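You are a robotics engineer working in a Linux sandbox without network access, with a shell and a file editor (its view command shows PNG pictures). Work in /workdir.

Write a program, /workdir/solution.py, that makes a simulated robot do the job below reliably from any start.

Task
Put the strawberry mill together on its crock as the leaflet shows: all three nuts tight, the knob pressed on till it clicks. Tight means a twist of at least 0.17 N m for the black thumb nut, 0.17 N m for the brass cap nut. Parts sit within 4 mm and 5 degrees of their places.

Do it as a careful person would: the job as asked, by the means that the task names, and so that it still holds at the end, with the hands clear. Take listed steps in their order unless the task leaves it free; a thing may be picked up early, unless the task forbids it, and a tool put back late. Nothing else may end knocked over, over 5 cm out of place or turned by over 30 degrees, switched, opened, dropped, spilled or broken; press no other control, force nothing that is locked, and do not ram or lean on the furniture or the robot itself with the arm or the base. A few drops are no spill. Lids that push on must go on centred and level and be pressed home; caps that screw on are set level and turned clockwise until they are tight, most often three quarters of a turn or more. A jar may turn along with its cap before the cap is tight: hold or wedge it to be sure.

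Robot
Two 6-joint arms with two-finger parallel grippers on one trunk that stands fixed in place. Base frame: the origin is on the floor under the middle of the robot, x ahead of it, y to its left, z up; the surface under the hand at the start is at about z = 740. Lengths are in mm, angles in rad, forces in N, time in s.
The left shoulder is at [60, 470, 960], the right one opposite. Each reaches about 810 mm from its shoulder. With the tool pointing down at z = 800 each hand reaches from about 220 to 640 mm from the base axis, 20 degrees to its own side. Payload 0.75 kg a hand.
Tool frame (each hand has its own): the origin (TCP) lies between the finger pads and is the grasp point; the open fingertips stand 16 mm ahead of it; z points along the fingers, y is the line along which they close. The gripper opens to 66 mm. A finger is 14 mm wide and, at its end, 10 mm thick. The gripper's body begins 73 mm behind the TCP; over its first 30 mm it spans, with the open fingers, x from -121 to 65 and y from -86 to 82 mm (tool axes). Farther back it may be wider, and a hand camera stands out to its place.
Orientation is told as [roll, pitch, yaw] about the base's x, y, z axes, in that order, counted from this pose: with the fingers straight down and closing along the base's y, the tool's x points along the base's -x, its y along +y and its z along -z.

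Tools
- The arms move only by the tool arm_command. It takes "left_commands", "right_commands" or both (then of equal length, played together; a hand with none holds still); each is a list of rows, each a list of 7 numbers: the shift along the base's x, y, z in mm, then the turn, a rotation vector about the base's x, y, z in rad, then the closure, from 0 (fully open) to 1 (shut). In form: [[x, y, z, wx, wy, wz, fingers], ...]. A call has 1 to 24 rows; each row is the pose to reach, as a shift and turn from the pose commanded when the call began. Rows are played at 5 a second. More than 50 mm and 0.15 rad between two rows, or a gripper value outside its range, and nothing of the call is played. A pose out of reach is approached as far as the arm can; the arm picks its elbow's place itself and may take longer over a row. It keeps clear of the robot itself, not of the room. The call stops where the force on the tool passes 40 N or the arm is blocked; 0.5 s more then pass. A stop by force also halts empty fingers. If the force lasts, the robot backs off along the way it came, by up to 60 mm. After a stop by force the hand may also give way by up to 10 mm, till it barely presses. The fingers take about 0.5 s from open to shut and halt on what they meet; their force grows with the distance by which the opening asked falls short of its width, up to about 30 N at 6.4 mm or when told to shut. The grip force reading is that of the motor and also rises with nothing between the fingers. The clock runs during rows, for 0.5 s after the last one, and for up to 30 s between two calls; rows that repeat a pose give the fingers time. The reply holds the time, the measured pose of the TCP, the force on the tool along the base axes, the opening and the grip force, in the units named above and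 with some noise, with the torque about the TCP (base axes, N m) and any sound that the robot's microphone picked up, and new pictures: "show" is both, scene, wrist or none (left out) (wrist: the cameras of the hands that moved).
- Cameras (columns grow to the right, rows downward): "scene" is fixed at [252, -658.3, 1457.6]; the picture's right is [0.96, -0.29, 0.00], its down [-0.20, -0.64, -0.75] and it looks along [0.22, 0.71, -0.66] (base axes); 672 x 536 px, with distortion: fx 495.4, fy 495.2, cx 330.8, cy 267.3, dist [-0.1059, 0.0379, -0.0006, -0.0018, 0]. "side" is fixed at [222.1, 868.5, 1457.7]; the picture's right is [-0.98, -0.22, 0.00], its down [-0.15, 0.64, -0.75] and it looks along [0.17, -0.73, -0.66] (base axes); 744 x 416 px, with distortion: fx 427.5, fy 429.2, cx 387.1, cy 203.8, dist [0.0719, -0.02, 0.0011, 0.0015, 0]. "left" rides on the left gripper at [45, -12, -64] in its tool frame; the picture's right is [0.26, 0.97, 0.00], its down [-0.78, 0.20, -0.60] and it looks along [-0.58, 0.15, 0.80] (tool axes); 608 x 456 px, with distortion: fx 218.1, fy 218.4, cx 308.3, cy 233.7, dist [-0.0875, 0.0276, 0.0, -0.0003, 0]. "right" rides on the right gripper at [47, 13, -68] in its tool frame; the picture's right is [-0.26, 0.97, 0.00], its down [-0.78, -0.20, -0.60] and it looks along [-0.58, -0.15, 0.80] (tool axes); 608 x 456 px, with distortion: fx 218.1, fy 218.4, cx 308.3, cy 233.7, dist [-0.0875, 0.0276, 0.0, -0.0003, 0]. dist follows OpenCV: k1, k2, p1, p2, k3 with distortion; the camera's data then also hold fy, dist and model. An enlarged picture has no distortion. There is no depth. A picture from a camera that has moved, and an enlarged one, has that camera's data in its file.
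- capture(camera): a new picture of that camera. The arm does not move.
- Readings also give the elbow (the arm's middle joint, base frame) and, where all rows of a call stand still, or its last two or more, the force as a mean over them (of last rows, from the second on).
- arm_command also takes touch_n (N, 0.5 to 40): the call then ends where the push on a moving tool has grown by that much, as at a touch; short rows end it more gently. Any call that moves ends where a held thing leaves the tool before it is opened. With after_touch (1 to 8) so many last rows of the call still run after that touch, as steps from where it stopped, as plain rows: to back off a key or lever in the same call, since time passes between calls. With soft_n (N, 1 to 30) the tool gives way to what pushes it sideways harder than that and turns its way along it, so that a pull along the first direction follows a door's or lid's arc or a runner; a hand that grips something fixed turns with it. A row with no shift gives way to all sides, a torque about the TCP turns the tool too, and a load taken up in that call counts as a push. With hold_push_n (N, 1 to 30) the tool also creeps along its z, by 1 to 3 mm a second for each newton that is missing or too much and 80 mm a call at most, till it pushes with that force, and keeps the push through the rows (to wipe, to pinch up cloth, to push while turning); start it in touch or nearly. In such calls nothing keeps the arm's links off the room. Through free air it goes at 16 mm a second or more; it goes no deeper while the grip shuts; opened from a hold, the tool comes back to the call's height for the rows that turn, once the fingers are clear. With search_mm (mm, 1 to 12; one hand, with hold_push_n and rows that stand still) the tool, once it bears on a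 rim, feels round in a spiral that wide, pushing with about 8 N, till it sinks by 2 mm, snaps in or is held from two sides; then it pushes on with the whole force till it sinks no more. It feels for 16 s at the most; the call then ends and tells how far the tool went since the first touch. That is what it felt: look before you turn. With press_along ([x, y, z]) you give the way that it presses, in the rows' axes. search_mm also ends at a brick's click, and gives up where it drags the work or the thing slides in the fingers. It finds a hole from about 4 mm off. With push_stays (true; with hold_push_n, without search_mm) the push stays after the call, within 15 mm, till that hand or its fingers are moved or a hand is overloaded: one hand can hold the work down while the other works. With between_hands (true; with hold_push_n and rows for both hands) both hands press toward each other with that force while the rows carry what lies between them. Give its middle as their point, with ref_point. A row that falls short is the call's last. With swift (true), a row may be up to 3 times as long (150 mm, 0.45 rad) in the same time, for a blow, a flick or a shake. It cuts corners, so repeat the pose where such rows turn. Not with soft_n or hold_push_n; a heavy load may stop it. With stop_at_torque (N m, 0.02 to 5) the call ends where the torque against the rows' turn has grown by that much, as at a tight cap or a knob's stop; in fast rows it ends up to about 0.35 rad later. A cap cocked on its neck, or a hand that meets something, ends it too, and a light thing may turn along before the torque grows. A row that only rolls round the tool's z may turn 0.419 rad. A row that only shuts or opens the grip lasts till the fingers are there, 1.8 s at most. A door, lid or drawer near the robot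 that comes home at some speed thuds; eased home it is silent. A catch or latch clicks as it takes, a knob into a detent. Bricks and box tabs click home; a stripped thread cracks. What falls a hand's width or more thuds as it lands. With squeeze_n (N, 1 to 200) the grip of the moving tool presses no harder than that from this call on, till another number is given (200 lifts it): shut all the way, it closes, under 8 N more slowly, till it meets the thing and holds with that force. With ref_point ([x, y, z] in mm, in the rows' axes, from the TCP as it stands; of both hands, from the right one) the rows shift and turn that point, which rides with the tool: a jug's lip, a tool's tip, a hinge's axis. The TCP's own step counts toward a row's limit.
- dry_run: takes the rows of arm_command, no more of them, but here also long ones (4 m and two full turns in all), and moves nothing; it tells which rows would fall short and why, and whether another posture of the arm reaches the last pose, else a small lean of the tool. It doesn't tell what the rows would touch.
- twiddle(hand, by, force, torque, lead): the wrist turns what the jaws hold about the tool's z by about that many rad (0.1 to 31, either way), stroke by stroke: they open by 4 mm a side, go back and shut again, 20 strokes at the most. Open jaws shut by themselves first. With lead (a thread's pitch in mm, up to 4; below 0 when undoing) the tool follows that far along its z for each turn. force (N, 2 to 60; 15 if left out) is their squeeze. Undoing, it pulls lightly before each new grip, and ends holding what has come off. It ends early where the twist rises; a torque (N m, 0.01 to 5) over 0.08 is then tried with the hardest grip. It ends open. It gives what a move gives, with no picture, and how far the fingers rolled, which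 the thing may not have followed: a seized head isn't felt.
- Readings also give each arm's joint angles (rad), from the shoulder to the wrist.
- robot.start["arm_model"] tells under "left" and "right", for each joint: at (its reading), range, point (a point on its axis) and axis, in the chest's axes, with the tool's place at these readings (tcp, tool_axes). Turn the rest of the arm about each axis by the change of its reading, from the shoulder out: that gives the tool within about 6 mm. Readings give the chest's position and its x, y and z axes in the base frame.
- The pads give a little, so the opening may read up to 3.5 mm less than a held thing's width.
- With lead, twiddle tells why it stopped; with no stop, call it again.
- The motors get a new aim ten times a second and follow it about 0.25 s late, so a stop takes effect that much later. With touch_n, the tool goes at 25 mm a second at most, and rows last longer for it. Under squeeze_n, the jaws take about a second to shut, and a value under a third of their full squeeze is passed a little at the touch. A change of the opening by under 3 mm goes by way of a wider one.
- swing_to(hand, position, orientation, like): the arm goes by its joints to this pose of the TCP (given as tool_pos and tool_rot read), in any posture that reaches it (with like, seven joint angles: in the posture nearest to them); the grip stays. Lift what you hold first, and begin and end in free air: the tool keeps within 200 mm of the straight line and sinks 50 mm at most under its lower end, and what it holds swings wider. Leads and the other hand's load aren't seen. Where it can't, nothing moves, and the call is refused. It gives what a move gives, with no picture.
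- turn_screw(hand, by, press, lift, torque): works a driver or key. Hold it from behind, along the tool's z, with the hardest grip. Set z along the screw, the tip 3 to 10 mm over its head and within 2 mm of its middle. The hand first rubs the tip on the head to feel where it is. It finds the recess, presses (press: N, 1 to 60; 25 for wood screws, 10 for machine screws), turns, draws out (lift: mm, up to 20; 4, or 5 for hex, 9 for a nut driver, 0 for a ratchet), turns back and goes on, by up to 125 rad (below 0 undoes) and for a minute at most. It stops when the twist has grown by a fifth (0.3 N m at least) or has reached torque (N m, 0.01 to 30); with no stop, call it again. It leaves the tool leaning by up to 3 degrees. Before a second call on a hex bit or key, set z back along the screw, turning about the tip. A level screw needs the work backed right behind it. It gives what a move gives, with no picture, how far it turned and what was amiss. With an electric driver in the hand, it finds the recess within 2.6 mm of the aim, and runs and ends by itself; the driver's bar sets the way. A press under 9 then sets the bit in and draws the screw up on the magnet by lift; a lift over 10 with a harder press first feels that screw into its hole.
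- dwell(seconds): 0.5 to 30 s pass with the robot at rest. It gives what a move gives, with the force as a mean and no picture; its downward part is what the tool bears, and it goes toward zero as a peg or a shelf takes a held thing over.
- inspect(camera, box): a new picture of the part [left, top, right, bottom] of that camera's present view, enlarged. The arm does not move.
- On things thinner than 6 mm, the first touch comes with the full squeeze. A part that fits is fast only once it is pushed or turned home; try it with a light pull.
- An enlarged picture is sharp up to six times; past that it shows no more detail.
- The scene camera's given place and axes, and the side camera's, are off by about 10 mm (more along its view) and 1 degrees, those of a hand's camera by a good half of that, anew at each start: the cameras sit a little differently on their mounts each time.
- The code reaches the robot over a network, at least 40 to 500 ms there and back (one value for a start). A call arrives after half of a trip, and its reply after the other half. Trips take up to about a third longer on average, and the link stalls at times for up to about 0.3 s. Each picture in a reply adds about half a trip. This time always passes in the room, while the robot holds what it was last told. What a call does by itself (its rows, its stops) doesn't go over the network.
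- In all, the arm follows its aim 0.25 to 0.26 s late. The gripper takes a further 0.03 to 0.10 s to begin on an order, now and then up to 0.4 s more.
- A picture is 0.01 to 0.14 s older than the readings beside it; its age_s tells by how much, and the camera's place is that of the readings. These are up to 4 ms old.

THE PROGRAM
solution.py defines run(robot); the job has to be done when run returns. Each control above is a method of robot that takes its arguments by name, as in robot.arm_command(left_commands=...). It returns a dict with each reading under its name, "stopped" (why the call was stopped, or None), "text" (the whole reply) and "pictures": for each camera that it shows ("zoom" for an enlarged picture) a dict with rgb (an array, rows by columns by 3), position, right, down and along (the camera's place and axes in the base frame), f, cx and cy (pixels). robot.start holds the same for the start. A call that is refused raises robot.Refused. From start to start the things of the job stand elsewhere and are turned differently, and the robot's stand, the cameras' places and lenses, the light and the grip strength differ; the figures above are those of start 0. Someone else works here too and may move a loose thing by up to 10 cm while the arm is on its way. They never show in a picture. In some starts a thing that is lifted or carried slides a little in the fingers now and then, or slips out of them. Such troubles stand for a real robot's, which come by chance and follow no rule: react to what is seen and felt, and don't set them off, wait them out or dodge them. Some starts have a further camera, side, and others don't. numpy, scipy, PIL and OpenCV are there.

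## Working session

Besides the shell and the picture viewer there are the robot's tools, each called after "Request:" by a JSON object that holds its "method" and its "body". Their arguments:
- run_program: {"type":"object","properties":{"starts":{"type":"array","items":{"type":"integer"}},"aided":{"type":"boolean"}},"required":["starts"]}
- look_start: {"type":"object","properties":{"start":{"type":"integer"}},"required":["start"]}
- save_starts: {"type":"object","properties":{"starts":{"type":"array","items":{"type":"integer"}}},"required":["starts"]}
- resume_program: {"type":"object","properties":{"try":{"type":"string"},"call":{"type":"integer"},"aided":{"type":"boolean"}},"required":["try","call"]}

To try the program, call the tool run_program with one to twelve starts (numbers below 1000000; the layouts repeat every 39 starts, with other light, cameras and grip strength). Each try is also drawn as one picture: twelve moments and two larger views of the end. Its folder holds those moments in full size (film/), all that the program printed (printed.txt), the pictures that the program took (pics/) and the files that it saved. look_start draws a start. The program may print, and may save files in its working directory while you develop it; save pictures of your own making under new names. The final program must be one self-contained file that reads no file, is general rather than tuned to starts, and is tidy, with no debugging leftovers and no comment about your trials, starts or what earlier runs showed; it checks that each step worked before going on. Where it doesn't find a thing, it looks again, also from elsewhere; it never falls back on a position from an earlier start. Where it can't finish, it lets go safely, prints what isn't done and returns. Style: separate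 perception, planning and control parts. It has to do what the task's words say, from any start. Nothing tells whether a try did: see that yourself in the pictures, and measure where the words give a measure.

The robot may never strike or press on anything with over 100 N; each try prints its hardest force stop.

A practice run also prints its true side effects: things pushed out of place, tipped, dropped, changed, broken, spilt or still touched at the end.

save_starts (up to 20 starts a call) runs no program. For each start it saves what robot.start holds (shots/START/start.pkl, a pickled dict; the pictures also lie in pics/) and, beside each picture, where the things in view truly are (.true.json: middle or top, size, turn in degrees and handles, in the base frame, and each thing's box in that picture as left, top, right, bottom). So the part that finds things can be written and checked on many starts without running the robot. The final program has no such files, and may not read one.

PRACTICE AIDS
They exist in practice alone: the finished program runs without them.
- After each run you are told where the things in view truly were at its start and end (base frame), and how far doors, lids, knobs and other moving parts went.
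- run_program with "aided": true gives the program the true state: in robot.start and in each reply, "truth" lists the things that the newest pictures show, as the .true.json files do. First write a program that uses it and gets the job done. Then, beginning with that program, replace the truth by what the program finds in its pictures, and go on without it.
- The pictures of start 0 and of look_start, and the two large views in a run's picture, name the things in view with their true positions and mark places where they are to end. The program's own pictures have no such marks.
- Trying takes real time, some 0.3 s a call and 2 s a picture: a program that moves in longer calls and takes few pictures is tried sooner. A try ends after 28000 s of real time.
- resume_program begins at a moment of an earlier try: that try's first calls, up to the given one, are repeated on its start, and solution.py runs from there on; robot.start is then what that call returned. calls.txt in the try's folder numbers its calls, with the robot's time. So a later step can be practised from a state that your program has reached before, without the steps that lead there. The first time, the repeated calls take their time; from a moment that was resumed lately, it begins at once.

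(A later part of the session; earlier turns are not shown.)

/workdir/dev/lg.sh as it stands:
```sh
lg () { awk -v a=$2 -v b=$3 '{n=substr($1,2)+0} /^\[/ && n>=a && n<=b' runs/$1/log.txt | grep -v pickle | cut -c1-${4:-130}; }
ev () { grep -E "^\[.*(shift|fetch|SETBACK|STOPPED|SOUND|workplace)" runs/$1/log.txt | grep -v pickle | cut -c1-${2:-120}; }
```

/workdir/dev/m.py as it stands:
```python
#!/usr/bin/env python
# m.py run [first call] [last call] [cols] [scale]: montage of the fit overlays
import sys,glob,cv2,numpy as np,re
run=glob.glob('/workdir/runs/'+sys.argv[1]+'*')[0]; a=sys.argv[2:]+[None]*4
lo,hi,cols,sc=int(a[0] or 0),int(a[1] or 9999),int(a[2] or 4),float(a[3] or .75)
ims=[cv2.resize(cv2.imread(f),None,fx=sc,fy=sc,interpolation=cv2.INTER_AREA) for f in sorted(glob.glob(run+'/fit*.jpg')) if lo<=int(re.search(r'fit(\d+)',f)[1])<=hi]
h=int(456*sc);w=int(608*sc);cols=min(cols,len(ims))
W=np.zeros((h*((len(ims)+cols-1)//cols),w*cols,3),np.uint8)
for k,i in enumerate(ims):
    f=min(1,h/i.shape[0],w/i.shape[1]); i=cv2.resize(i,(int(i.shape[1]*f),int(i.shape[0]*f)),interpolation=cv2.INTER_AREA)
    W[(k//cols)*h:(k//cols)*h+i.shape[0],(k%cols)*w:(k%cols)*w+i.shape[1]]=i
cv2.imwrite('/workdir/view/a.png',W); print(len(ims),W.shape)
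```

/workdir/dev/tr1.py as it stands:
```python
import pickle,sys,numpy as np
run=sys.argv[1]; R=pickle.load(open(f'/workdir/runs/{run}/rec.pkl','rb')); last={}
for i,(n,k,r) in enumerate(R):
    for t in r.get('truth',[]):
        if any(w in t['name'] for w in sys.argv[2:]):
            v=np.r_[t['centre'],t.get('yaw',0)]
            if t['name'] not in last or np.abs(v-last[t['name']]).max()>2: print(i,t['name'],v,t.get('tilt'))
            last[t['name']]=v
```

```bash
cd /workdir && sed -n 331,560p src/40_plan.py
```

```text
                    yield frames

    def relay(self, name, goals, rise, lean, limit=np.inf):
        """The first leg of the best way to bring a part to a goal by way of a free spot, or None.

        The first leg is the less delicate one, so its cost counts half.
        """
        start, best = self.world.frame(name), None
        giver, taker = self.nearest(start[:3, 3]), self.nearest(goals[0][:3, 3])
        weights = [(giver, 1), (taker, 1 if lean == ANY_LEAN else 3)]
        spots = self.spots(name, weights, [self.world.frame('crock')[:3, 3]])
        spots = (frames for frames in spots if norm(frames[0][:3, 3] - start[:3, 3]) > 30)
        for count, frames in enumerate(itertools.islice(spots, 10)):
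            for choice in [[frame] for frame in frames] if name in ('bar', 'crank') else [frames]:
                second = self.transfer(name, choice[0], goals, rise, lean, limit, [taker])
                first = second and self.transfer(name, start, choice, SET_DOWN_RISE, limit=2 * (limit - second.cost))
                if first:
                    best, limit = first, first.cost / 2 + second.cost - 0.1
            if best and (count > 1 or limit < 1.5):
                break
        return best

    def next_leg(self, name, goals, rise, lean):
        """The transfer that takes a part to one of the goals, or else to a spot from where that is easier."""
        if self.finger_room(name) < 0:
            return None
        start = self.world.frame(name)
        direct = self.transfer(name, start, goals, rise, lean, 8.0)
        if direct and direct.cost < 2.4:
            return direct
        return (self.relay(name, goals, rise, lean, direct.cost - 0.4 if direct else np.inf) or direct
                or lean and self.transfer(name, start, goals, rise) or self.relay(name, goals, rise, ANY_LEAN))

    def aside(self, name, taker, avoid):
        """The best way to move a part away from some points, to where an arm can take it later; or None."""
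        if self.finger_room(name) < 0:
            return None
        start, best = self.world.frame(name), None
        spots = self.spots(name, [(self.nearest(start[:3, 3]), 1), (taker, 2)], avoid)
        for frames in itertools.islice(spots, 10):
            best = self.transfer(name, start, frames, SET_DOWN_RISE, limit=best.cost - 1 if best else np.inf) or best
            if best and best.cost < 2.4:
                break
        return best

    def resting_place(self, arm, avoid):
        """Where an arm can put down what it holds, and how far it may open there; at worst straight below."""
        grasp = copy.copy(grasps_of(arm.held)[0])
        grasp.tool, grasp.width = inverse(arm.grip), arm.gap + 1
        for frames in itertools.islice(self.spots(arm.held, [(arm, 3)], avoid), 30):
            places = [(frame, self.station(arm, arm.held, frame, grasp, SET_DOWN_RISE)) for frame in frames]
            places = [(station.cost + norm(turn_of(station.tool @ inverse(arm.tool))), frame, station.opening)
                      for frame, station in places if station]
            if places:
                return min(places, key=lambda place: place[0])[1:]
        return shifted(arm.load, -35 * UP), arm.gap + 10

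    def awkwardness(self, places, yaws, steps):
        """How ill a crock at these places and turns suits the screwing that is still to be done."""
        shoulders = np.array([arm.shoulder[:2] for arm in self.arms])

        def reach(points):
            distance = np.linalg.norm(points[..., None, :] - shoulders, axis=-1).min(-1)
            return (np.maximum(distance - 490, 0) / 50) ** 2 + 0.5 * np.maximum(distance - UPRIGHT_REACH, 0)

        cost = reach(places) + 0 * yaws
        for name, side in (('nut', 1), ('second nut', -1)):
            if name in steps:
                stud = reach(places + side * STUD_X * np.stack([np.cos(yaws), np.sin(yaws)], -1))
                cost = cost + (stud if name == steps[0] else np.minimum(stud, 4))
        if 'cap' in steps:
            holder = shoulders[np.linalg.norm(places[..., None, :] - shoulders, axis=-1).argmax(-1)] - places
            off_bar = np.abs(wrap(np.arctan2(holder[..., 1], holder[..., 0]) - yaws, np.pi))
            cost = cost + (np.maximum(50 * DEG - off_bar, 0) / (20 * DEG)) ** 2
            cost = cost + (np.maximum(np.abs(np.linalg.norm(holder, axis=-1) - 690) - 80, 0) / 40) ** 2
        return cost

    def workplace(self, steps, mill, clear_of=None):
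        """The best pose to drag the crock to, with the parts in its way; None if it stands well enough.

        With clear_of, what counts most is that a hand can get at that part.
        """
        world, start = self.world, self.world.frame('crock')
        here, yaws = start[:2, 3], yaw_of(start) + np.arange(-9, 9) * 10 * DEG
        small = [name for name in world.things if name.split()[-1] in LOOKS and name not in mill + ['hopper', 'bar']]
        grid = np.stack(np.meshgrid(np.arange(250, 620, 8.0), np.arange(-300, 300, 8.0)), -1).reshape(-1, 2)
        grid = np.vstack([here, grid[inside(world.table, grid) > 78]])
        ways = here + (grid - here)[:, None] * np.linspace(0, 1, 12)[:, None]
        room = world.floor_plan(*mill, *small).query(ways)[0]
        free = room.min(1) >= min(CROCK_RADIUS + 6, room[0, 0] - 1)
        cost = 0.002 * np.linalg.norm(grid - here, axis=1) + (np.maximum(95 - room[:, -1], 0) / 25) ** 2
        blocking = {}
        for name in small:
            gaps = cKDTree(placed(world.frame(name), part_cloud(name))[:, :2]).query(ways)[0]
            struck = gaps.min(1) < min(CROCK_RADIUS + 15, gaps[0, 0] - 1)
            blocking[name] = struck | (gaps[:, -1] < min(125, gaps[0, 0] - 1))
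            cost += blocking[name] * (0.8 + 2 * (gaps[0, 0] < 110))
            cost += 0.3 * (grid[:, 1] * world.frame(name)[1, 3] < 0) * (name in UPRIGHT)
        awkwardness = self.awkwardness(grid[:, None], yaws, steps)
        if clear_of:
            part = world.frame(clear_of)[:3, 3]
            approach = np.linspace(part, part + 130 * unit(self.nearest(part).shoulder - part), 8)[:, :2]
            cost += (np.maximum(210 - cKDTree(approach).query(grid)[0], 0) / 25) ** 2 + 50 * blocking.get(clear_of, 0)
            awkwardness = np.minimum(awkwardness, 6)
        cost = cost[:, None] + awkwardness + 0.3 * np.abs(yaws - yaw_of(start))
        k, j = np.unravel_index(np.argmin(np.where(free[:, None], cost, np.inf)), cost.shape)
        log('workplace', grid[k], yaws[j] / DEG, cost[k, j], 'now', cost[0, 9], self.awkwardness(grid[k], yaws[j], steps))  #dev
        if cost[0, 9] < cost[k, j] + 1:
            return None
        return standing(*grid[k], start[2, 3], yaws[j]), [name for name in small if blocking[name][k]]

    def drag(self, goal, mill):
        """The hold that takes the crock farthest on its way to a pose, or None."""
        start = self.world.frame('crock')
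        way, best = difference(start, goal, start[:3, 3]), None
        for arm, grasp in itertools.product(self.arms, grasps_of('crock')):
            pick = self.station(arm, 'crock', start, grasp, without=mill)
            for share in (1, 0.8, 0.6, 0.4) if pick else ():
                end = move_about(start[:3, 3], share * way) @ start
                place = self.station(arm, 'crock', end, grasp, without=mill)
                if place and arm.line(end @ grasp.tool, start @ grasp.tool):
                    plan = Transfer('crock', grasp, pick, place, end)
                    plan.cost += 8 * (1 - share) - unit(grasp.tool[:2, 3] @ start[:2, :2].T) @ way[:2] / 200
                    best = plan if best is None or plan.cost < best.cost else best
                    break
        return best

    def bar_hold(self):
        """The best grasp on the bar of the finished mill, with its station; or None."""
        grasps = [Grasp((x, 0, 3), yaw, lean * DEG, 26, 4)
                  for x in (36, -36) for yaw in (0, np.pi) for lean in (0, 12, 24)]
        holds = [(grasp, self.station(arm, 'bar', self.world.frame('bar'), grasp))
                 for grasp in grasps for arm in self.arms]
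        return min((hold for hold in holds if hold[1]), key=lambda hold: hold[0].cost + hold[1].cost, default=None)

    def crank_turn(self, arm, axis_frame):
        """The turn of the crank at which an arm can best hold it from the side."""
        shaft, bar = axis_frame[:3, 3], yaw_of(self.world.frame('bar'))
        towards = bearing(arm.shoulder - shaft)

        def cost(yaw):
            stops = [standing(*shaft, yaw) @ CRANK_HOLD.tool @ pose((0, 0, -back)) for back in (0, 100)]
            return (abs(wrap(yaw - towards)) + 4 * max(0.0, 55 * DEG - abs(wrap(yaw - bar, np.pi)))
                    + 10 * any(arm.calibration.joints_for(tool) is None for tool in stops))
        return min(towards + spaced(45 * DEG, 5 * DEG), key=cost)

    def route(self, arm, goal):
        """The legs of a way to a tool pose: up, across and down, no higher than need be.  None if there is none."""
        cloud = hand_cloud(arm.gap)
        if arm.held:
            cloud = np.vstack([cloud, placed(arm.grip, part_cloud(arm.held))])

        def room(joints):
            hand = placed(arm.calibration.tool(joints), cloud)
            return self.world.clearance(np.vstack([hand, forearm_cloud(arm, joints)]), most=16)

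        def passable(a, b, given, margin, growth):
            """Whether a leg keeps a margin; less will do near its ends, where only so much room is given."""
            span = difference(arm.calibration.tool(a), arm.calibration.tool(b), arm.calibration.tool(a)[:3, 3])
            length = norm(span[:3]) + 150 * np.abs(a - b).max()
            shares, path = np.linspace(0, 1, int(length / 18) + 2), np.array([a, *leg(arm, a, b)])
            for share in shares[np.argsort(np.abs(shares - 0.5))]:
                allowed = min(margin, given[0] + growth * share * length, given[1] + growth * (1 - share) * length)
                if room(interpolated(share, np.linspace(0, 1, len(path)), path)) < allowed - 1:
                    return False
            return True

        @functools.cache
        def raised(which, height, margin):
            """Joints over the start or the end; at full stretch the hand comes inward or leans out as it rises."""
            tool = arm.calibration.tool(ends[which])
            out = unit((tool[:3, 3] - arm.shoulder) * (1, 1, 0))
            for inward, lean in ((0, 0), (20, 0), (40, 0), (0, 0.15), (70, 0), (0, 0.3)):
                joints = arm.calibration.joints_for(pose(tool[:3, 3] + height * UP - inward * out,
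                                                         turn(lean * np.cross(out, UP)) @ tool[:3, :3]))
                if joints is not None and passable(ends[which], joints, (rooms[which], margin), margin, 0):
                    return joints
            return None

        ends = arm.joints, arm.calibration.joints_for(goal)
        if ends[1] is None:
            return None
        rooms = [room(joints) for joints in ends]
        heights = sorted(itertools.product((0, 25, 60, 100, 150, 200), repeat=2), key=sum)
        for (across, rising), (up, down) in itertools.product(((14, 14), (9, 2)), heights):
            first, last = raised(0, up, rising) if up else ends[0], raised(1, down, rising) if down else ends[1]
            if (first is not None and last is not None
                    and passable(first, last, (across if up else rooms[0], across if down else rooms[1]), across, 0.2)):
                corners = [ends[0]] + [first] * bool(up) + [last] * bool(down) + [ends[1]]
                return [leg(arm, a, b) for a, b in zip(corners, corners[1:])]
        return None

    def viewpoint(self, arm, point, distance=170.0, lean=10 * DEG, sway=0.0, roll=0.0):
        """A free tool pose from which the camera sees a point beyond the fingertips, or None."""
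        for back, extra in itertools.product((0, 40, 80), np.arange(0, 60, 5) * DEG):
            axes = pointing(bearing(point - arm.shoulder), lean + extra, sway) @ about_z(-roll)
            tool = pose(point - axes @ (-10, arm.calibration.mount[1, 3], distance + back), axes)
            if (arm.calibration.joints_for(tool) is not None
                    and self.world.clearance(placed(tool, hand_cloud(FULL_GAP))) > 15):
                return tool
        return None

    def vantage(self, arm, bodies, blockers):
        """A tool pose nearby from which the held part leaves the camera a good view of some bodies."""
        cloud = np.vstack([hand_cloud(arm.gap), placed(arm.grip, part_cloud(arm.held))])
        room, best = min(self.world.clearance(placed(arm.tool, cloud)), 10), (np.inf, arm.tool)
        for aside, count, up in ((0, 1, 0), (35, 8, 10), (65, 8, 30)):
            for way in np.arange(count) * 2 * np.pi / count:
                tool = shifted(arm.tool, aside * heading(way) + up * UP)
                if aside and (not arm.line(tool) or self.world.clearance(placed(tool, cloud)) < room):
                    continue
                held = [Body(SHAPES[arm.held], shifted(tool @ arm.grip, 4 * heading(k * np.pi / 2))) for k in range(4)]
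                blur = vagueness(arm.lens_at(tool), bodies, fingers_at(tool, arm.gap) + held + blockers)
                best = min(best, (blur + aside / 300, tool), key=lambda found: found[0])
            if best[0] < 0.9:
                break
        log('vantage', best[0], (best[1] - arm.tool)[:3, 3].round())  #dev
        return best[1]
```

```bash
cd /workdir && cat src/60_skills.py
```

```text
# =============================================================================
# Skills: moving, looking and holding
# =============================================================================

GOOD_FIT, POOR_FIT = 0.45, 0.28
# How far a part may have moved in the fingers: on its way, and since a look a moment ago.
SLIDE, SLIGHT_SLIDE = Doubt(4, 3, 5 * DEG, 5 * DEG), Doubt(3, 2, 2 * DEG, 2 * DEG)


def levelled(name, frame):
    """The pose of a part with a slight tilt taken out, about the same middle."""
    if tilt_of(frame) > (5 if name in ('crank', 'bar', 'hopper') else 8) * DEG:
        return frame
    return turned_about(frame, carry(frame, SHAPES[name].middle), turn_between(frame[:3, 2], UP))


class Workshop:
    """The two arms in their world, and the skills that all steps share."""

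    def __init__(self, robot):
        self.link = Link(robot)
        self.arms = [Arm(self.link, side) for side in ('left', 'right')]
        self.world = World()
        self.planner = Planner(self.world, self.arms)
        self.mill = ['crock']   # the parts that have been put together
        self.missing = {}       # parts that are not where they were, with the last place at which they were seen
        self.latest = None      # the last part that a hand went for, and the station

    def other(self, arm):
        return self.arms[arm is self.arms[0]]

    def travel(self, arm, goal):
        if arm.shoulder[1] * (goal[1, 3] - arm.shoulder[1] / 2) < 0:
            self.park(self.other(arm))
        legs = self.planner.route(arm, goal)
        if legs is None:
            raise Setback('there is no free way for the hand')
        for waypoints in legs:
            if not arm.follow(waypoints):
                raise Setback('the hand met something on its way')

    def park(self, arm):
        outward = 0.1 * np.sign(arm.shoulder[1])
        rest = pose(arm.shoulder + 260 * heading(outward) + 50 * UP, pointing(outward, 0.1))
        if arm.joints[4] < 0:
            joints = arm.calibration.joints_for(rest)
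            arm.follow([joints * (1, 1, 1, 0, 0, 0) - (0, 0, 0, 0, 0.4, 0)])
            arm.swing(joints)
        if norm(arm.tool[:3, 3] - rest[:3, 3]) > 40:
            self.travel(arm, rest)

    def sight(self, arm, bodies, doubt, blockers=(), picture=None):
        """Take a close picture of some bodies and find them in it."""
        if picture is None:
            points = np.vstack([carry(b.frame, b.shape.edges[::5, :3]) for b in bodies])
            if doubt.yaw > 1 and bodies[0].shape.period:
                middle = bodies[0].middle if doubt.pivot is None else doubt.pivot
                points = np.vstack([(points - middle) @ about_z(k) + middle for k in range(6)])
            ways = np.vstack([np.eye(3), -np.eye(3)]) * doubt.shift
            picture = arm.photograph(np.vstack([points + way for way in ways]))
        fit = locate(picture, bodies, fingers_at(arm.tool, arm.gap) + list(blockers), doubt)
        fit.picture = picture
        return fit

    def in_view(self, arm, *without):
        """What may hide something from an arm's camera, apart from its fingers."""
        held = [Body(SHAPES[arm.held], arm.load)] if arm.held else []
        return held + [body for name, body in self.world.things.items() if name in self.mill and name not in without]

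    def lose(self, name, trouble='is not where it was'):
        """Give up the step, and have the part looked for anew."""
        self.missing[name] = self.world.frame(name)[:3, 3]
        raise Setback(f'the {name} {trouble}')

    def mill_in_view(self, arm):
        """The mill's large parts, which tell its pose, and what may hide them."""
        names = [name for name in self.mill if name in ('hopper', 'bar')] or ['crock']
        return [self.world.things[name] for name in names], self.in_view(arm, *names)

    def look_at_mill(self, arm, doubt):
        """Bring the mill's pose up to date, from aside if a held part is in the way."""
        if arm.held:
            bodies, blockers = self.mill_in_view(arm)
            arm.glide(self.planner.vantage(arm, bodies, blockers[1:]), step=20)
        bodies, blockers = self.mill_in_view(arm)
        fit = self.sight(arm, bodies, doubt, blockers)
        if fit.score < GOOD_FIT:
            fit = max(fit, self.sight(arm, bodies, Doubt(25, 8, 1.5 * DEG, 20 * DEG), blockers), key=lambda f: f.score)
        if fit.score < POOR_FIT:
            self.lose('crock')
        self.world.move(self.mill, fit.move)

    def glance_at_mill(self, arm):
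        """Correct the mill's place by what little of it shows from here."""
        bodies, blockers = self.mill_in_view(arm)
        fit = self.sight(arm, bodies, Doubt(3, 2, 0.7 * DEG, 0.1 * DEG), blockers)
        if fit.score > POOR_FIT + 0.05 and fit.count > 100:
            self.world.move(self.mill, fit.move)

    def approach(self, name, grasp, station):
        """Bring the fingers to their place at a part, steering by pictures."""
        arm, self.latest = station.arm, (name, station)
        self.park(self.other(arm))
        arm.set_gap(station.opening)
        self.travel(arm, station.above)
        for doubt, back in ((Doubt(14, 7, 3 * DEG, 6 * DEG), 14), (Doubt(4, 3, 1.5 * DEG, 2 * DEG), 0)):
            if name in self.mill:
                self.look_at_mill(arm, doubt)
            else:
                part = self.world.things[name]
                fit = self.sight(arm, [part], doubt, self.in_view(arm))
                as_expected = norm(carry(fit.move, part.middle) - part.middle) < 4 and norm(turn_of(fit.move)) < 4 * DEG
                if fit.score < (POOR_FIT - 0.06 if as_expected else GOOD_FIT - 0.07 if back else POOR_FIT):
                    self.lose(name)
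                self.world.put(name, levelled(name, fit.move @ self.world.frame(name)))
                if norm(carry(fit.move, part.middle) - part.middle) > 9:
                    self.latest = None
                    raise Setback(f'the {name} has been moved')
            goal = self.world.frame(name) @ grasp.tool @ pose((0, 0, -back))
            arm.settle(goal, within=1.5 if back else 0.8, height=3 if back else 1.0)
            log('at', back, (difference(arm.tool, goal, goal[:3, 3]) * SIX).round(1))  #dev
        if norm(carry(arm.tool, (0, 0, 12)) - carry(goal, (0, 0, 12))) > 3:
            raise Setback(f'the fingers do not get to the {name}')

    def close_in(self, name, grasp, station):
        """Shut the fingers on a part."""
        arm = station.arm
        self.approach(name, grasp, station)
        arm.set_gap(0)
        log('shut', arm.gap, grasp.width)  #dev
        if not -4.5 < arm.gap - grasp.width < (2.0 if name == 'crock' else 1.0):
            arm.set_gap(station.opening)
            arm.glide(station.above, step=15)
            self.lose(name)

    def pick(self, transfer):
        arm, name = transfer.arm, transfer.name
        self.close_in(name, transfer.grasp, transfer.pick)
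        arm.held, arm.grip = name, inverse(arm.tool) @ self.world.things.pop(name).frame
        arm.glide(shifted(arm.tool, 25 * UP), step=15)
        self.check_grip(arm, SLIDE)

    def check_grip(self, arm, doubt):
        """See how the held part sits in the fingers."""
        tool, held = arm.tool, Body(SHAPES[arm.held], arm.load)
        blockers = self.in_view(arm)[1:] if arm.held in ('sieve', 'paddle') else []
        if arm.gap > 2 and len(visible_edges(arm.lens_at(tool), [held], blockers + fingers_at(tool, arm.gap))) < 60:
            return
        fit = self.sight(arm, [held], doubt, blockers)
        if fit.score < 0.4:
            # A part that is held by a pin swivels on it more readily than it tips.
            swivel = Doubt(8, 5, 8 * DEG, 50 * DEG, carry(tool, (0, 0, 10)))
            wide = self.sight(arm, [held], swivel if arm.gap < 9 else Doubt(15, 10, 20 * DEG, 8 * DEG), blockers)
            fit = wide if wide.score > max(fit.score + 0.05, POOR_FIT) else fit
        if fit.score < POOR_FIT - 0.04 or arm.gap < 2:
            raise Setback(f'the {arm.held} is not in the fingers')
        arm.grip = inverse(arm.tool) @ fit.move @ tool @ arm.grip
        log('grip', arm.gap, arm.grip[:3, 3], (arm.load[:2, 2] / DEG).round(1))  #dev

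    def height(self, arm, seat):
        """How far the held part is above its seat."""
        return float((inverse(seat) @ arm.load)[2, 3])

    def hover(self, arm, seat, height, within):
        arm.settle(seat @ pose((0, 0, height)) @ inverse(arm.grip), arm.grip[:3, 3], within)
        log('hover', err(arm, seat))  #dev

    def lower(self, arm, seat, force=3.0, step=5.0, depth=6.0):
        """Lower the held part towards its seat till it rests on something; give its height."""
        push = 0.0
        while True:
            before = self.height(arm, seat)
            goal = seat @ pose((0, 0, before - (1.5 if push else step))) @ inverse(arm.grip)
            arm.glide(goal, step=8, free=False, force=-push * UP)
            height, felt = self.height(arm, seat), arm.reading('contact_force')[2]
            log('down', push, err(arm, seat), arm.reading('contact_force').round())  #dev
            if height < -depth or (height < 0 and felt > TOUCH):
                return height
            if before - height > step / 2:
                push = 0.0
            elif not push or before - height > 0.7:
                push = force
            elif felt > BEARING or push > force + 4:
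                return height
            else:
                push += 2.5     # what halts the hand may be a sticking joint

    def set_down(self, arm, goal, opening):
        self.travel(arm, shifted(goal, SET_DOWN_RISE * UP) @ inverse(arm.grip))
        self.check_grip(arm, SLIDE)
        arm.glide(shifted(goal, 9 * UP) @ inverse(arm.grip), step=12)
        self.land(arm, goal, opening)

    def land(self, arm, goal, opening):
        """Lower the held part, and let it go once something bears it."""
        if self.lower(arm, goal, 1.5, depth=12) < -12 and arm.reading('contact_force')[2] < TOUCH:
            self.world.clutter = np.vstack([self.world.clutter, goal[:2, 3]])
            raise Setback(f'there is nothing under the {arm.held}')
        self.release(arm, opening, self.world.grounded(arm.held, levelled(arm.held, arm.load)))

    def release(self, arm, opening, frame):
        arm.ease()
        self.world.put(arm.held, frame)
        arm.held = None
        arm.set_gap(opening)
        arm.glide(shifted(arm.tool, 12 * UP) @ pose((0, 0, -20)), step=15)

    def withdraw(self, arm):
        """Take a hand away from whatever it is near or grips."""
        arm.ease()
        if arm.closure == 1:
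            arm.set_gap(arm.gap + 16)
        if arm.joints[4] < 0:
            for back in (100, 50):
                if arm.glide(shifted(arm.tool @ pose((0, 0, -back)), 0.4 * back * UP), step=20):
                    break
            self.park(arm)
        elif arm.tool[2, 3] < TABLE + 220:
            arm.glide(shifted(arm.tool, 15 * UP) @ pose((0, 0, -25)), step=15)

    def put_away(self, arm):
        """Put a held part down in a free place, or note that it has left the fingers."""
        name = arm.held
        arm.set_gap(0)
        if arm.gap < 2:
            self.missing[name], arm.held = arm.load[:3, 3], None
            return
        arm.ease()
        arm.glide(shifted(arm.tool, 30 * UP), step=12)
        with contextlib.suppress(Setback):
            self.check_grip(arm, SLIDE)
        crock, doubt = self.world.frame('crock')[:3, 3], 100 * ('crock' in self.missing)
        goal, opening = self.planner.resting_place(arm, [crock + doubt * heading(k * np.pi / 4) for k in range(8)])
        self.travel(arm, shifted(goal, 35 * UP) @ inverse(arm.grip))
        self.land(arm, goal, opening)

    def shift(self, transfer):
        """Move a part to another place on the table."""
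        log('shift', transfer.name, transfer.arm.side, transfer.cost, transfer.goal[:3, 3])  #dev
        self.pick(transfer)
        self.set_down(transfer.arm, transfer.goal, transfer.place.opening)

    def shove(self, arm, way, share, down=0.0):
        """Push a little harder each time till the tool has gone some share of a short, level way; give how it moved."""
        start = arm.tool
        for push in (0.5, 1.5, 2.5, 3.5, 4.5, 6):
            arm.glide(shifted(start, way), force=push * unit(way) - down * UP, free=False, step=5)
            moved = (arm.tool - start)[:3, 3]
            log('slid', push, way.round(1), moved.round(1), arm.reading('contact_force').round())  #dev
            if moved @ unit(way) > share * norm(way):
                break
        arm.ease()
        return moved

    def nudge(self, plan):
        """Slide a part along with the shut fingertips pressed on its top."""
        arm, name = plan.arm, plan.name
        way = (plan.goal - self.world.frame(name))[:3, 3]
        log('nudge', name, arm.side, plan.cost, plan.grasp.lean / DEG, way)  #dev
        self.approach(name, plan.grasp, plan.pick)
        arm.glide(shifted(arm.tool, -2 * UP), force=-5 * UP, free=False, step=6)
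        self.world.move([name], pose(self.shove(arm, way, 0.7, 5) * (0.7, 0.7, 0)))
        arm.glide(shifted(arm.tool, 15 * UP) @ pose((0, 0, -25)), step=15)
        fit = self.sight(arm, [self.world.things[name]], Doubt(16, 4, 2 * DEG))
        if fit.score < GOOD_FIT - 0.07:
            self.lose(name)
        self.world.put(name, levelled(name, fit.move @ self.world.frame(name)))

    def drag(self, plan):
        """Drag the crock, with what is on it, by one of its ears."""
        arm = plan.arm
        self.close_in('crock', plan.grasp, plan.pick)
        start, hold = self.world.frame('crock'), arm.tool
        way = difference(start, plan.goal, start[:3, 3]) * (1, 1, 0, 0, 0, 1)
        count = int(max(norm(way[:2]) / 20, abs(way[5]) / 0.1)) + 1
        for share in [*np.linspace(0, 1, count + 1)[1:], 1, 1]:
            joints = arm.calibration.joints_for(move_about(start[:3, 3], share * way) @ hold, arm.joints)
            if joints is None or not arm.send([joints - arm.joints], free=False, step=10) or arm.gap < 35:
                break
            log('drag', share, (difference(arm.tool, move_about(start[:3, 3], share * way) @ hold, arm.tool[:3, 3]) * SIX).round(1), arm.gap)  #dev
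        arm.ease()
        end = arm.tool @ inverse(hold) @ start
        self.world.move(self.mill, standing(*end[:2, 3], start[2, 3], yaw_of(end)) @ inverse(start))
        arm.set_gap(FULL_GAP)
        arm.glide(arm.tool @ pose((0, 0, -50)), step=20)
        self.look_at_mill(arm, Doubt(25, 5, 1.5 * DEG, 20 * DEG))
```

```bash
cd /workdir && cat src/80_fitting.py
```

```text
# =============================================================================
# Putting parts on the mill
# =============================================================================

class Seat:
    """Where a part belongs, and how it gets there."""

    def __init__(self, base, offset, turns, lean, rise, align, play, force, slack):
        self.base, self.offset = base, offset   # the part that it sits on, and its place on that part
        self.turns = turns                      # in how many turns it fits
        self.lean = lean                        # how far the hand that brings it may lean
        self.rise, self.align = rise, align     # the heights at which it arrives and at which it is lined up
        self.play = play                        # how far off it may be and still go in
        self.force, self.slack = force, slack   # the push that takes it home, and how high it may then stand


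SEATS = {'hopper': Seat('crock', (0, 0, 60), 2, ANY_LEAN, 60, 10, 1.5, 3, 3.0),
         'sieve': Seat('hopper', (0, 0, 3), 24, 25 * DEG, 62, 8, 1.5, 3, 3.0),
         'paddle': Seat('sieve', (0, 0, 3), 24, 25 * DEG, 62, 21, 1.3, 3, 3.5),
         'bar': Seat('hopper', (0, 0, 48.6), 2, ANY_LEAN, 36, 25, 0.9, 8, 3.0),
         'nut': Seat('hopper', (STUD_X, 0, 54.6), 24, 0, 45, 11, 1.0, 3, 6.0),
         'second nut': Seat('hopper', (-STUD_X, 0, 54.6), 24, 0, 45, 11, 1.0, 3, 6.0),
         'crank': Seat('paddle', (0, 0, 52), 6, ANY_LEAN, 28, 11, 0.6, 2, 3.0),
         'cap': Seat('paddle', (0, 0, 60), 24, 0, 42, 11, 1.0, 3, 6.0),
         'knob': Seat('crank', (CRANK_ARM, 0, 8), 24, 0, 62, 22, 1.0, 3, 14.0)}
# Where to try in turn to get a part in, in units of its play; before some tries the hand looks anew.
PECKS = [size * heading(k * 144 * DEG + size) for k, size in enumerate([0] * 3 + [1] * 5 + [0] + [1.7] * 5)]
NEW_LOOKS = (0, 2, 8)
ROLL_LIMIT = 2.8
BINDING = 0.15          # the rise in torque at which a turn stops, in N m


class Fitter(Scout):
    """Fetches parts and sets them in their places."""

    def __init__(self, robot):
        super().__init__(robot)
        self.undone = list(SEATS)

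    def seats(self, name):
        seat = SEATS[name]
        base = self.world.frame(seat.base)
        return [base @ standing(*seat.offset, 2 * np.pi * k / seat.turns) for k in range(seat.turns)]

    def seat_for(self, name, frame):
        """Of the part's seats, the one that is turned most like a pose."""
        best = max(self.seats(name), key=lambda seat: seat[:3, 0] @ frame[:3, 0])
        return best @ standing(0, 0, 0, yaw_of(inverse(best) @ frame)) if SEATS[name].turns > 6 else best

    def arrange(self, clear_of=None):
        """Drag the crock to where an upright hand reaches all its threads, or else out of a part's way."""
        for _ in range(4):
            plan = self.planner.workplace(self.undone, self.mill, clear_of)
            if plan is None:
                return
            goal, in_the_way = plan
            way = np.linspace(self.world.frame('crock')[:3, 3], goal[:3, 3], 10)
            for name in in_the_way:
                transfer = self.planner.aside(name, self.planner.nearest(goal[:3, 3]), way)
                if transfer:
                    self.shift(transfer)
            hold = self.planner.drag(goal, self.mill)
            if hold is None:
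                raise Setback('the crock cannot be taken by an ear')
            self.drag(hold)

    def free(self, name):
        """Drag the mill away from a part that it hems in, and move that part into the open."""
        before = self.world.frame('crock')[:3, 3]
        self.arrange(name)
        way = np.linspace(before, self.world.frame('crock')[:3, 3], 10)
        transfer = self.planner.aside(name, self.planner.nearest(before), way)
        if transfer:
            self.shift(transfer)
        self.arrange()

    def make_room(self, name):
        """Slide a part out of its corner, or take a neighbour away from it; False if neither can be done."""
        plan = self.planner.way_out(name)
        if plan:
            self.nudge(plan)
            return True
        avoid = [self.world.frame(other)[:3, 3] for other in (name, 'crock')]
        for other in self.planner.neighbours(name, self.mill):
            transfer = self.planner.aside(other, self.planner.nearest(avoid[1]), avoid)
            if transfer:
                self.shift(transfer)
                return True
        return False

    def fetch(self, name):
        """Bring a part over its seat; give the last transfer."""
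        seat = SEATS[name]
        for _ in range(4):
            if self.planner.finger_room(name) >= SCANT_ROOM or not self.make_room(name):
                break
        for _ in range(4):
            seats = self.seats(name)
            transfer = self.planner.next_leg(name, seats, seat.rise, seat.lean)
            if not transfer:
                self.free(name)
            elif any(transfer.goal is goal for goal in seats):
                log('fetch', name, transfer.arm.side, transfer.cost, transfer.grasp.lean / DEG, transfer.pick.opening, transfer.place.opening)  #dev
                self.pick(transfer)
                self.travel(transfer.arm, shifted(transfer.goal, seat.rise * UP) @ inverse(transfer.arm.grip))
                return transfer
            else:
                self.shift(transfer)
        self.lose(name, 'lies where no hand can take it')

    def sight_point(self, arm, body, point, doubt, blockers):
        """Where a point of a body truly is, from two pictures taken with the hand rolled round."""
        information, push = np.diag(np.array([8, 8, 1.5]) ** -2.0), np.zeros(3)
        for roll in (-0.3, ROLL_LIMIT):
            arm.roll_to(roll)
            fit = self.sight(arm, [body], doubt, [Body(SHAPES[arm.held], arm.load), *blockers])
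            if fit.score > 0.35:
                found = carry(fit.move, point)
                ray = unit(found - fit.picture.eye)
                across = (np.eye(3) - np.outer(ray, ray)) / 0.25 ** 2
                information, push = information + across, push + across @ (found - point)
        if not push.any():
            raise Setback(f'the place for the {arm.held} is not to be seen')
        log('sighted', np.linalg.solve(information, push))  #dev
        return point + np.linalg.solve(information, push)

    def look_at_paddle(self, arm, yaw_doubt=4 * DEG):
        """See how the paddle is turned, and where its shaft stands as seen from here."""
        doubt = Doubt(4, 0.8, 0.4 * DEG, yaw_doubt)
        fit = self.sight(arm, [self.world.things['paddle']], doubt, self.in_view(arm, 'paddle'))
        if fit.score > POOR_FIT:
            self.world.move(['paddle'], fit.move)

    def centre_paddle(self, *along):
        """Forget where the paddle was seen from nearby: the bar holds it in the middle of the hopper."""
        middle = carry(self.world.frame('hopper'), np.add(SEATS['sieve'].offset, SEATS['paddle'].offset))
        self.world.move(['paddle', *along], pose(middle - self.world.frame('paddle')[:3, 3]))

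    def find_flats(self):
        """See how the paddle's hexagon is turned before the crank comes to hide it."""
        shaft = carry(self.world.frame('paddle'), SEATS['crank'].offset)
        arm = self.planner.nearest(shaft)
        arm.set_gap(FULL_GAP)
        if self.view_from(arm, shaft, 85, 5):
            self.look_at_mill(arm, Doubt(10, 5, 1 * DEG, 3 * DEG))
            self.centre_paddle()
            self.look_at_paddle(arm, np.pi)
            log('flats', yaw_of(self.world.frame('paddle')) / DEG, truths(['paddle']))  #dev

    def line_up_on_pin(self, arm, name, goal):
        """Hold a nut or the knob just over its pin; give the seat under the pin as it is seen."""
        things = self.world.things
        if name == 'knob':
            tip = carry(goal, (0, 0, 18))
            seen = self.sight_point(arm, things['crank'], tip, Doubt(5, 2, 1 * DEG, 6 * DEG), [things['cap']])
        else:
            peg = Body(SHAPES['thread' if name == 'cap' else 'stud'], goal)
            tip, seen = peg.middle, self.sight_point(arm, peg, peg.middle, Doubt(5, 1), [])
        goal = standing(*(goal[:3, 3] + seen - tip), yaw_of(arm.load))
        self.check_grip(arm, SLIGHT_SLIDE)
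        self.hover(arm, goal, SEATS[name].align + 1, 1)
        self.check_grip(arm, SLIGHT_SLIDE)
        if name in SCREWS and (norm(arm.grip[:2, 3]) > 2.5 or norm(arm.grip[:2, 2]) > 4.5 * DEG):
            raise Setback(f'the {name} sits askew in the fingers')
        return goal

    def line_up(self, arm, name):
        """Hold a part just over its seat; give the seat."""
        seat = SEATS[name]
        self.check_grip(arm, SLIDE)
        self.look_at_mill(arm, Doubt(10, 5, 1 * DEG, 3 * DEG))
        goal = self.seat_for(name, arm.load)
        self.hover(arm, goal, seat.rise, 2)
        if name in UPRIGHT:
            return self.line_up_on_pin(arm, name, goal)
        if name == 'crank':
            self.centre_paddle()
            self.look_at_paddle(arm)
        self.hover(arm, self.seat_for(name, arm.load), seat.align + (8 if name == 'crank' else 4), 1)
        self.check_grip(arm, SLIGHT_SLIDE)
        if name == 'crank':
            self.look_at_paddle(arm)
        else:
            self.glance_at_mill(arm)
        return self.seat_for(name, arm.load)

    def catches(self, arm, goal, height):
        """Give a nut its first turn; True if it has taken the thread.  If not, the turn is undone."""
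        start = arm.roll
        arm.roll_to(-ROLL_LIMIT, stop_at_torque=BINDING)
        now, aside = self.height(arm, goal), norm((arm.load - goal)[:2, 3])
        log('first turn', height, now, err(arm, goal))  #dev
        if aside < 4.2 and (0.6 < height - now < 3.3 or 1 < now < SEATS[arm.held].slack):
            return True
        arm.ease()
        arm.roll_to(start + 0.1)
        return False

    def insert(self, arm, name):
        """Get the held part into its place; give the seat."""
        seat, goal, height = SEATS[name], None, None
        for count, peck in enumerate(PECKS[::2] if name in SCREWS else PECKS):
            if count in NEW_LOOKS or name in SCREWS:
                if count:
                    arm.glide(shifted(arm.tool, (seat.rise - self.height(arm, goal)) * UP), step=12)
                goal, height = self.line_up(arm, name), seat.align
            aim = shifted(goal, seat.play * peck)
            self.hover(arm, aim, height, 0.5 if seat.play > 1 else 0.3)
            height = self.lower(arm, aim, seat.force, 4.0)
            log('lowered', name, height)  #dev
            if self.catches(arm, goal, height) if name in SCREWS else height < seat.slack:
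                return goal
            arm.ease()
            if height > seat.align + 12:
                break
            height += 3.5
        raise Setback(f'the {name} does not go in')

    def put_on(self, name):
        """Fetch a part and set it in its place; give the arm.  The fingers stay shut on a nut or the knob."""
        if name == 'crank':
            self.find_flats()
        transfer = self.fetch(name)
        arm = transfer.arm
        goal = self.insert(arm, name)
        if name in UPRIGHT:
            self.world.put(name, arm.load)
            arm.held = None
        else:
            if name in ('sieve', 'paddle'):
                # They have more play than the bar's holes allow for, so they are let go in the very middle.
                arm.ease()
                self.hover(arm, goal, self.height(arm, goal) + 2.2, 0.3)
            self.release(arm, transfer.place.opening, self.seats(name)[0] if name == 'hopper' else goal)
            if name == 'crank':
                self.centre_paddle(name)
            self.check_seated(arm, name)
        self.mill.append(name)
        return arm

    def offset_on_mill(self, arm, name):
        """Where a part is seen from here, in the frame of its seat; None if it is not seen."""
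        world, base = self.world, 'hopper' if 'hopper' in self.mill else 'crock'
        blockers = self.in_view(arm, base) + [world.things[name]]
        around = self.sight(arm, [world.things[base]], Doubt(8, 5, 1 * DEG, 5 * DEG), blockers)
        if around.score > POOR_FIT:
            world.move(self.mill + [name], around.move)
        goal = world.frame(name)
        if name == 'sieve':
            pin = Body(SHAPES['sieve pin'], goal @ pose((0, 0, 3)))
            fit = self.sight(arm, [pin], Doubt(5, 0.5), self.in_view(arm))
            fit.move = pose(carry(fit.move, pin.middle) - pin.middle)
        else:
            doubt = Doubt(6, 6, 5 * DEG, (30 if name in ('paddle', 'crank') else 4) * DEG)
            fit = self.sight(arm, [world.things[name]], doubt, self.in_view(arm), around.picture)
        off = inverse(goal) @ fit.move @ goal
        log('seated', name, around.score, fit.score, off[:3, 3], tilt_of(off) / DEG, yaw_of(off) / DEG, truths([name]))  #dev
        return off if fit.score > POOR_FIT else None

    def check_seated(self, arm, name):
        """Look whether a part sits as it should on the mill.  The crank hangs a little till its cap is on."""
        world, off = self.world, None
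        if name in ('hopper', 'bar', 'crank'):
            arm.set_gap(FULL_GAP)
        for distance, lean, roll in ((95, 5, 0), (110, 10, 70)):
            self.view_from(arm, carry(world.frame('crock'), (0, 0, 110)), distance, lean, roll=roll)
            off = self.offset_on_mill(arm, name)
            if (off is not None and norm(off[:2, 3]) < 3.8 and abs(off[2, 3]) < 4.5
                    and tilt_of(off) < (11 if name == 'crank' else 4) * DEG):
                shift = off[:2, 3] * (name in ('hopper', 'sieve'))
                world.put(name, world.frame(name) @ standing(*shift, 0, yaw_of(off) * (name != 'bar')))
                return
        if off is None:
            self.lose(name)
        world.put(name, world.frame(name) @ off)
        raise Setback(f'the {name} does not sit right')

    def find_on_mill(self, name):
        """Look for a part that was lost over its seat.  A nut or the knob that is on its pin joins the mill."""
        world, guess = self.world, self.seats(name)[0] @ pose((0, 0, 6))
        arm, part = self.planner.nearest(guess[:3, 3]), Body(SHAPES[name], guess)
        world.things.pop(name, None)
        arm.set_gap(FULL_GAP)
        if not self.view_from(arm, part.middle, 130, 5):
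            return False
        fit = self.sight(arm, [part], Doubt(20, 12, 20 * DEG, np.pi), self.in_view(arm))
        if fit.score < GOOD_FIT:
            return False
        world.put(name, levelled(name, fit.move @ guess))
        bodies, blockers = self.mill_in_view(arm)
        around = self.sight(arm, bodies, Doubt(12, 5, 1 * DEG, 5 * DEG), blockers + [world.things[name]])
        if around.score > POOR_FIT:
            world.move(self.mill, around.move)
        off = (inverse(self.seats(name)[0]) @ world.frame(name))[:3, 3]
        if name in UPRIGHT and norm(off[:2]) < 3.5 and off[2] < SEATS[name].slack + 3:
            self.mill.append(name)
        for found in (name, 'crock'):
            self.missing.pop(found, None)
        return True
```

```bash
cd /workdir && source dev/lg.sh && lg 050_start103 60 200 150 | grep -vE "hover|down |arm_command|at [0-9]" | head -150
```

```text
[60] misfits [3, 1, 2, 1, 1, 2, 1, 1, 2, 1, 1, 0, 0, 1] {'crock': ('crock', 0), 'hopper': ('hopper', 2), 'bar': ('bar', 9)}
[62] locate sieve 0.76 400 [ 0.5 -2.   1.1  0.5 -0.2  0.3] 0.16
[64] locate paddle 0.65 400 [ 0.3  1.1 -2.5  0.5 -0.5 -9.1] 0.43
[67] locate knob 0.74 400 [-0.5 -0.7 -0.5 -0.2 -0.1 -0. ] 0.18
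[69] locate cap 0.79 376 [ 0.4  1.5 -0.3 -0.1 -0.2 -0.6] 0.12
[71] locate nut 0.78 271 [ 0.4  1.   0.6  0.1  0.1 -0.5] 0.17
[73] locate nut 0.78 253 [-1.9  0.2  0.2 -0.1 -0.  -1.7] 0.21
[75] locate crank 0.31 194 [-6.4 15.3 -2.8 -0.5 33.8 -4.1] 2.26
[110] locate crank 0.34 400 [-11.  -17.   -0.9 -17.7  15.8 -91.7] 2.13
[112] locate crank 0.34 400 [  -8.2  -17.4   -2.9  -17.1    4.2 -113.5] 2.11
[114] locate crank 0.27 400 [  1.8  12.4  -5.4 -15.3  26.  -57.8] 2.09
[116] locate crank 0.35 400 [-11.9  11.6  -7.5  14.5  13.4  92. ] 2.03
[116] world {'leaflet': [710.0, -10.0, 740.0], 'crock': [554.0, -12.0, 739.0], 'hopper': [571.0, 314.0, 745.0], 'bar': [501.0, -258.0, 756.0], 'left t
[116] checkpoint map t 247.5 cpu 53 MB 254 02:34
[121] workplace [ 378. -116.] -17.65 2.49 now 83.03 0.4
[121] shift knob right 0.18 [ 340. -580.  740.]
[125] locate knob 0.65 376 [-0.2 -0.   0.4 -0.1 -0.1 -0. ] 0.12
[127] locate knob 0.72 400 [-0.2 -0.2  0.2 -0.1 -0.   0. ] 0.09
[136] shut 20.9 22
[138] locate knob 0.66 400 [ 1.  -2.   0.3  0.3 -0.1 -0. ] 0.12
[138] grip 20.9 [ 2.45 -0.06 29.54] [ 0.5 -0.1]
[141] locate knob 0.69 400 [ 0.4  0.3  0.  -0.   0.1  0. ] 0.12
[141] grip 20.9 [ 2.53 -0.11 29.54] [-0.8  0.3]
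[145] SETBACK hopper there is nothing under the knob 
[150] locate knob 0.7 400 [ 0.3  0.7  0.2  0.1 -0.   0. ] 0.13
[150] grip 20.9 [ 2.53 -0.07 29.54] [ 1.6 -0.5]
[168] workplace [ 378. -116.] -17.65 1.69 now 83.03 0.4
[168] shift cap right 0.14 [ 390. -560.  740.]
[171] locate cap 0.71 372 [-0.1 -0.5  0.5 -0.3 -0.1 -0. ] 0.14
[173] locate cap 0.74 400 [ 0.2 -0.1  0.5 -0.2 -0.1 -0. ] 0.1
[176] shut 22.0 23
[178] locate cap 0.62 378 [ 0.3 -0.2  0.4 -0.2  0.5 -0. ] 0.12
[178] grip 22.0 [-0.99  0.02 22.1 ] [0.7 0.6]
[181] locate cap 0.67 378 [ 0.5  0.3  0.3  0.3 -0.   0. ] 0.12
[181] grip 22.0 [-0.99  0.06 22.19] [-0.8 -0.2]
[185] SETBACK hopper there is nothing under the cap 
[190] locate cap 0.67 377 [ 0.4  0.5  0.4  0.1 -0.   0. ] 0.11
[190] grip 22.0 [-1.    0.06 22.19] [-0.3  0. ]
```

```bash
cd /workdir && source dev/lg.sh && ev 050_start103 140 | grep -v workplace; python dev/m.py 050_start103 75 116 3 0.8; grep candidates runs/050_start103/log.txt | head -20 | cut -c1-200; python dev/tr1.py 050_start103 crank | head -20
```

```text
[121] shift knob right 0.18 [ 340. -580.  740.]
[145] SETBACK hopper there is nothing under the knob 
[168] shift cap right 0.14 [ 390. -560.  740.]
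[185] SETBACK hopper there is nothing under the cap 
[229] fetch hopper left 0.79 24.0 27.8 27.8
[281] fetch sieve left 1.59 24.0 33 33
[293] SETBACK sieve there is no free way for the hand 
[314] fetch sieve left 1.6 24.0 33 33
[329] SETBACK sieve there is no free way for the hand 
[353] fetch sieve left 1.61 24.0 33 33
[418] fetch paddle right 0.7 24.0 34 34
[478] fetch bar right 0.16 0.0 48 48
[540] fetch nut right 1.37 0.0 47 47
[553] SETBACK nut the hand cannot get to its place 
[561] fetch nut right 1.33 0.0 47 47
[573] SETBACK nut the hand cannot get to its place 
[581] fetch nut right 1.5 0.0 47 47
[748] STOPPED arm_command stopped in row 8 (right hand): the torque grew by the amount asked; the commanded pose is now the measured one
[762] fetch second nut right 0.17 0.0 47 47
[969] SETBACK crank the crank lies where no hand can take it 
[984] SETBACK crank the crank lies where no hand can take it 
[998] SETBACK crank the crank lies where no hand can take it 
[1013] SETBACK crank the crank lies where no hand can take it 
[1028] SETBACK crank the crank lies where no hand can take it 
[1043] SETBACK crank the crank lies where no hand can take it 
[1058] SETBACK crank the crank lies where no hand can take it 
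5 (728, 1458, 3)
candidates crock [1.07 0.75 0.72] [[562.5, -27.5], [745.0, 435.0], [875.0, 265.0]]
candidates hopper [0.53 0.47 0.38] [[575.0, 307.5], [710.0, 150.0], [350.0, 372.5]]
candidates bar [1.17] [[497.5, -227.5]]
candidates sieve [1.08 0.23] [[390.0, 382.5], [365.0, 90.0]]
candidates paddle [0.88] [[362.5, 90.0]]
candidates knob [1.06] [[440.0, -157.5]]
candidates cap [1.06] [[402.5, -102.5]]
candidates nut [0.61 0.5 ] [[555.0, -155.0], [320.0, -272.5]]
candidates second nut [0.5] [[320.0, -272.5]]
candidates crank [0.38 0.3  0.23] [[902.5, -505.0], [770.0, 677.5], [765.0, -512.5]]
candidates crank [] []
candidates crank [0.61 0.58 0.57] [[942.5, 450.0], [940.0, 267.5], [940.0, 240.0]]
candidates crank [] []
candidates crank [] []
candidates crank [] []
candidates crank [] []
candidates crank [] []
candidates crank [] []
candidates crank [] []
candidates crank [] []
0 mill crank [ 410. -437.  764.   72.] 18
0 red crank knob [ 444. -155.  757.   63.] 0
0 yellow crank tray [ 505. -305.  748.  -90.] 0
136 yellow crank tray [ 503. -296.  748.  -90.] 0
137 red crank knob [ 442. -158.  777.   64.] 1
139 red crank knob [ 441. -158.  802.   64.] 1
140 red crank knob [ 345. -580.  784.   34.] 1
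142 red crank knob [ 342. -578.  762.   33.] 1
143 red crank knob [ 340. -577.  754.   34.] 1
144 red crank knob [ 340. -577.  746.   34.] 1
145 red crank knob [ 340. -577.  739.   34.] 1
149 red crank knob [ 340. -577.  770.   33.] 2
151 red crank knob [ 364. -497.  792.   34.] 0
152 red crank knob [ 363. -497.  785.   33.] 1
153 red crank knob [ 363. -497.  777.   33.] 1
154 red crank knob [ 362. -497.  770.   33.] 1
155 red crank knob [ 362. -497.  762.   34.] 1
156 red crank knob [ 363. -497.  757.   34.] 0
191 mill crank [ 413. -409.  766.   94.] 15
224 mill crank [ 415. -418.  766.   95.] 14
```

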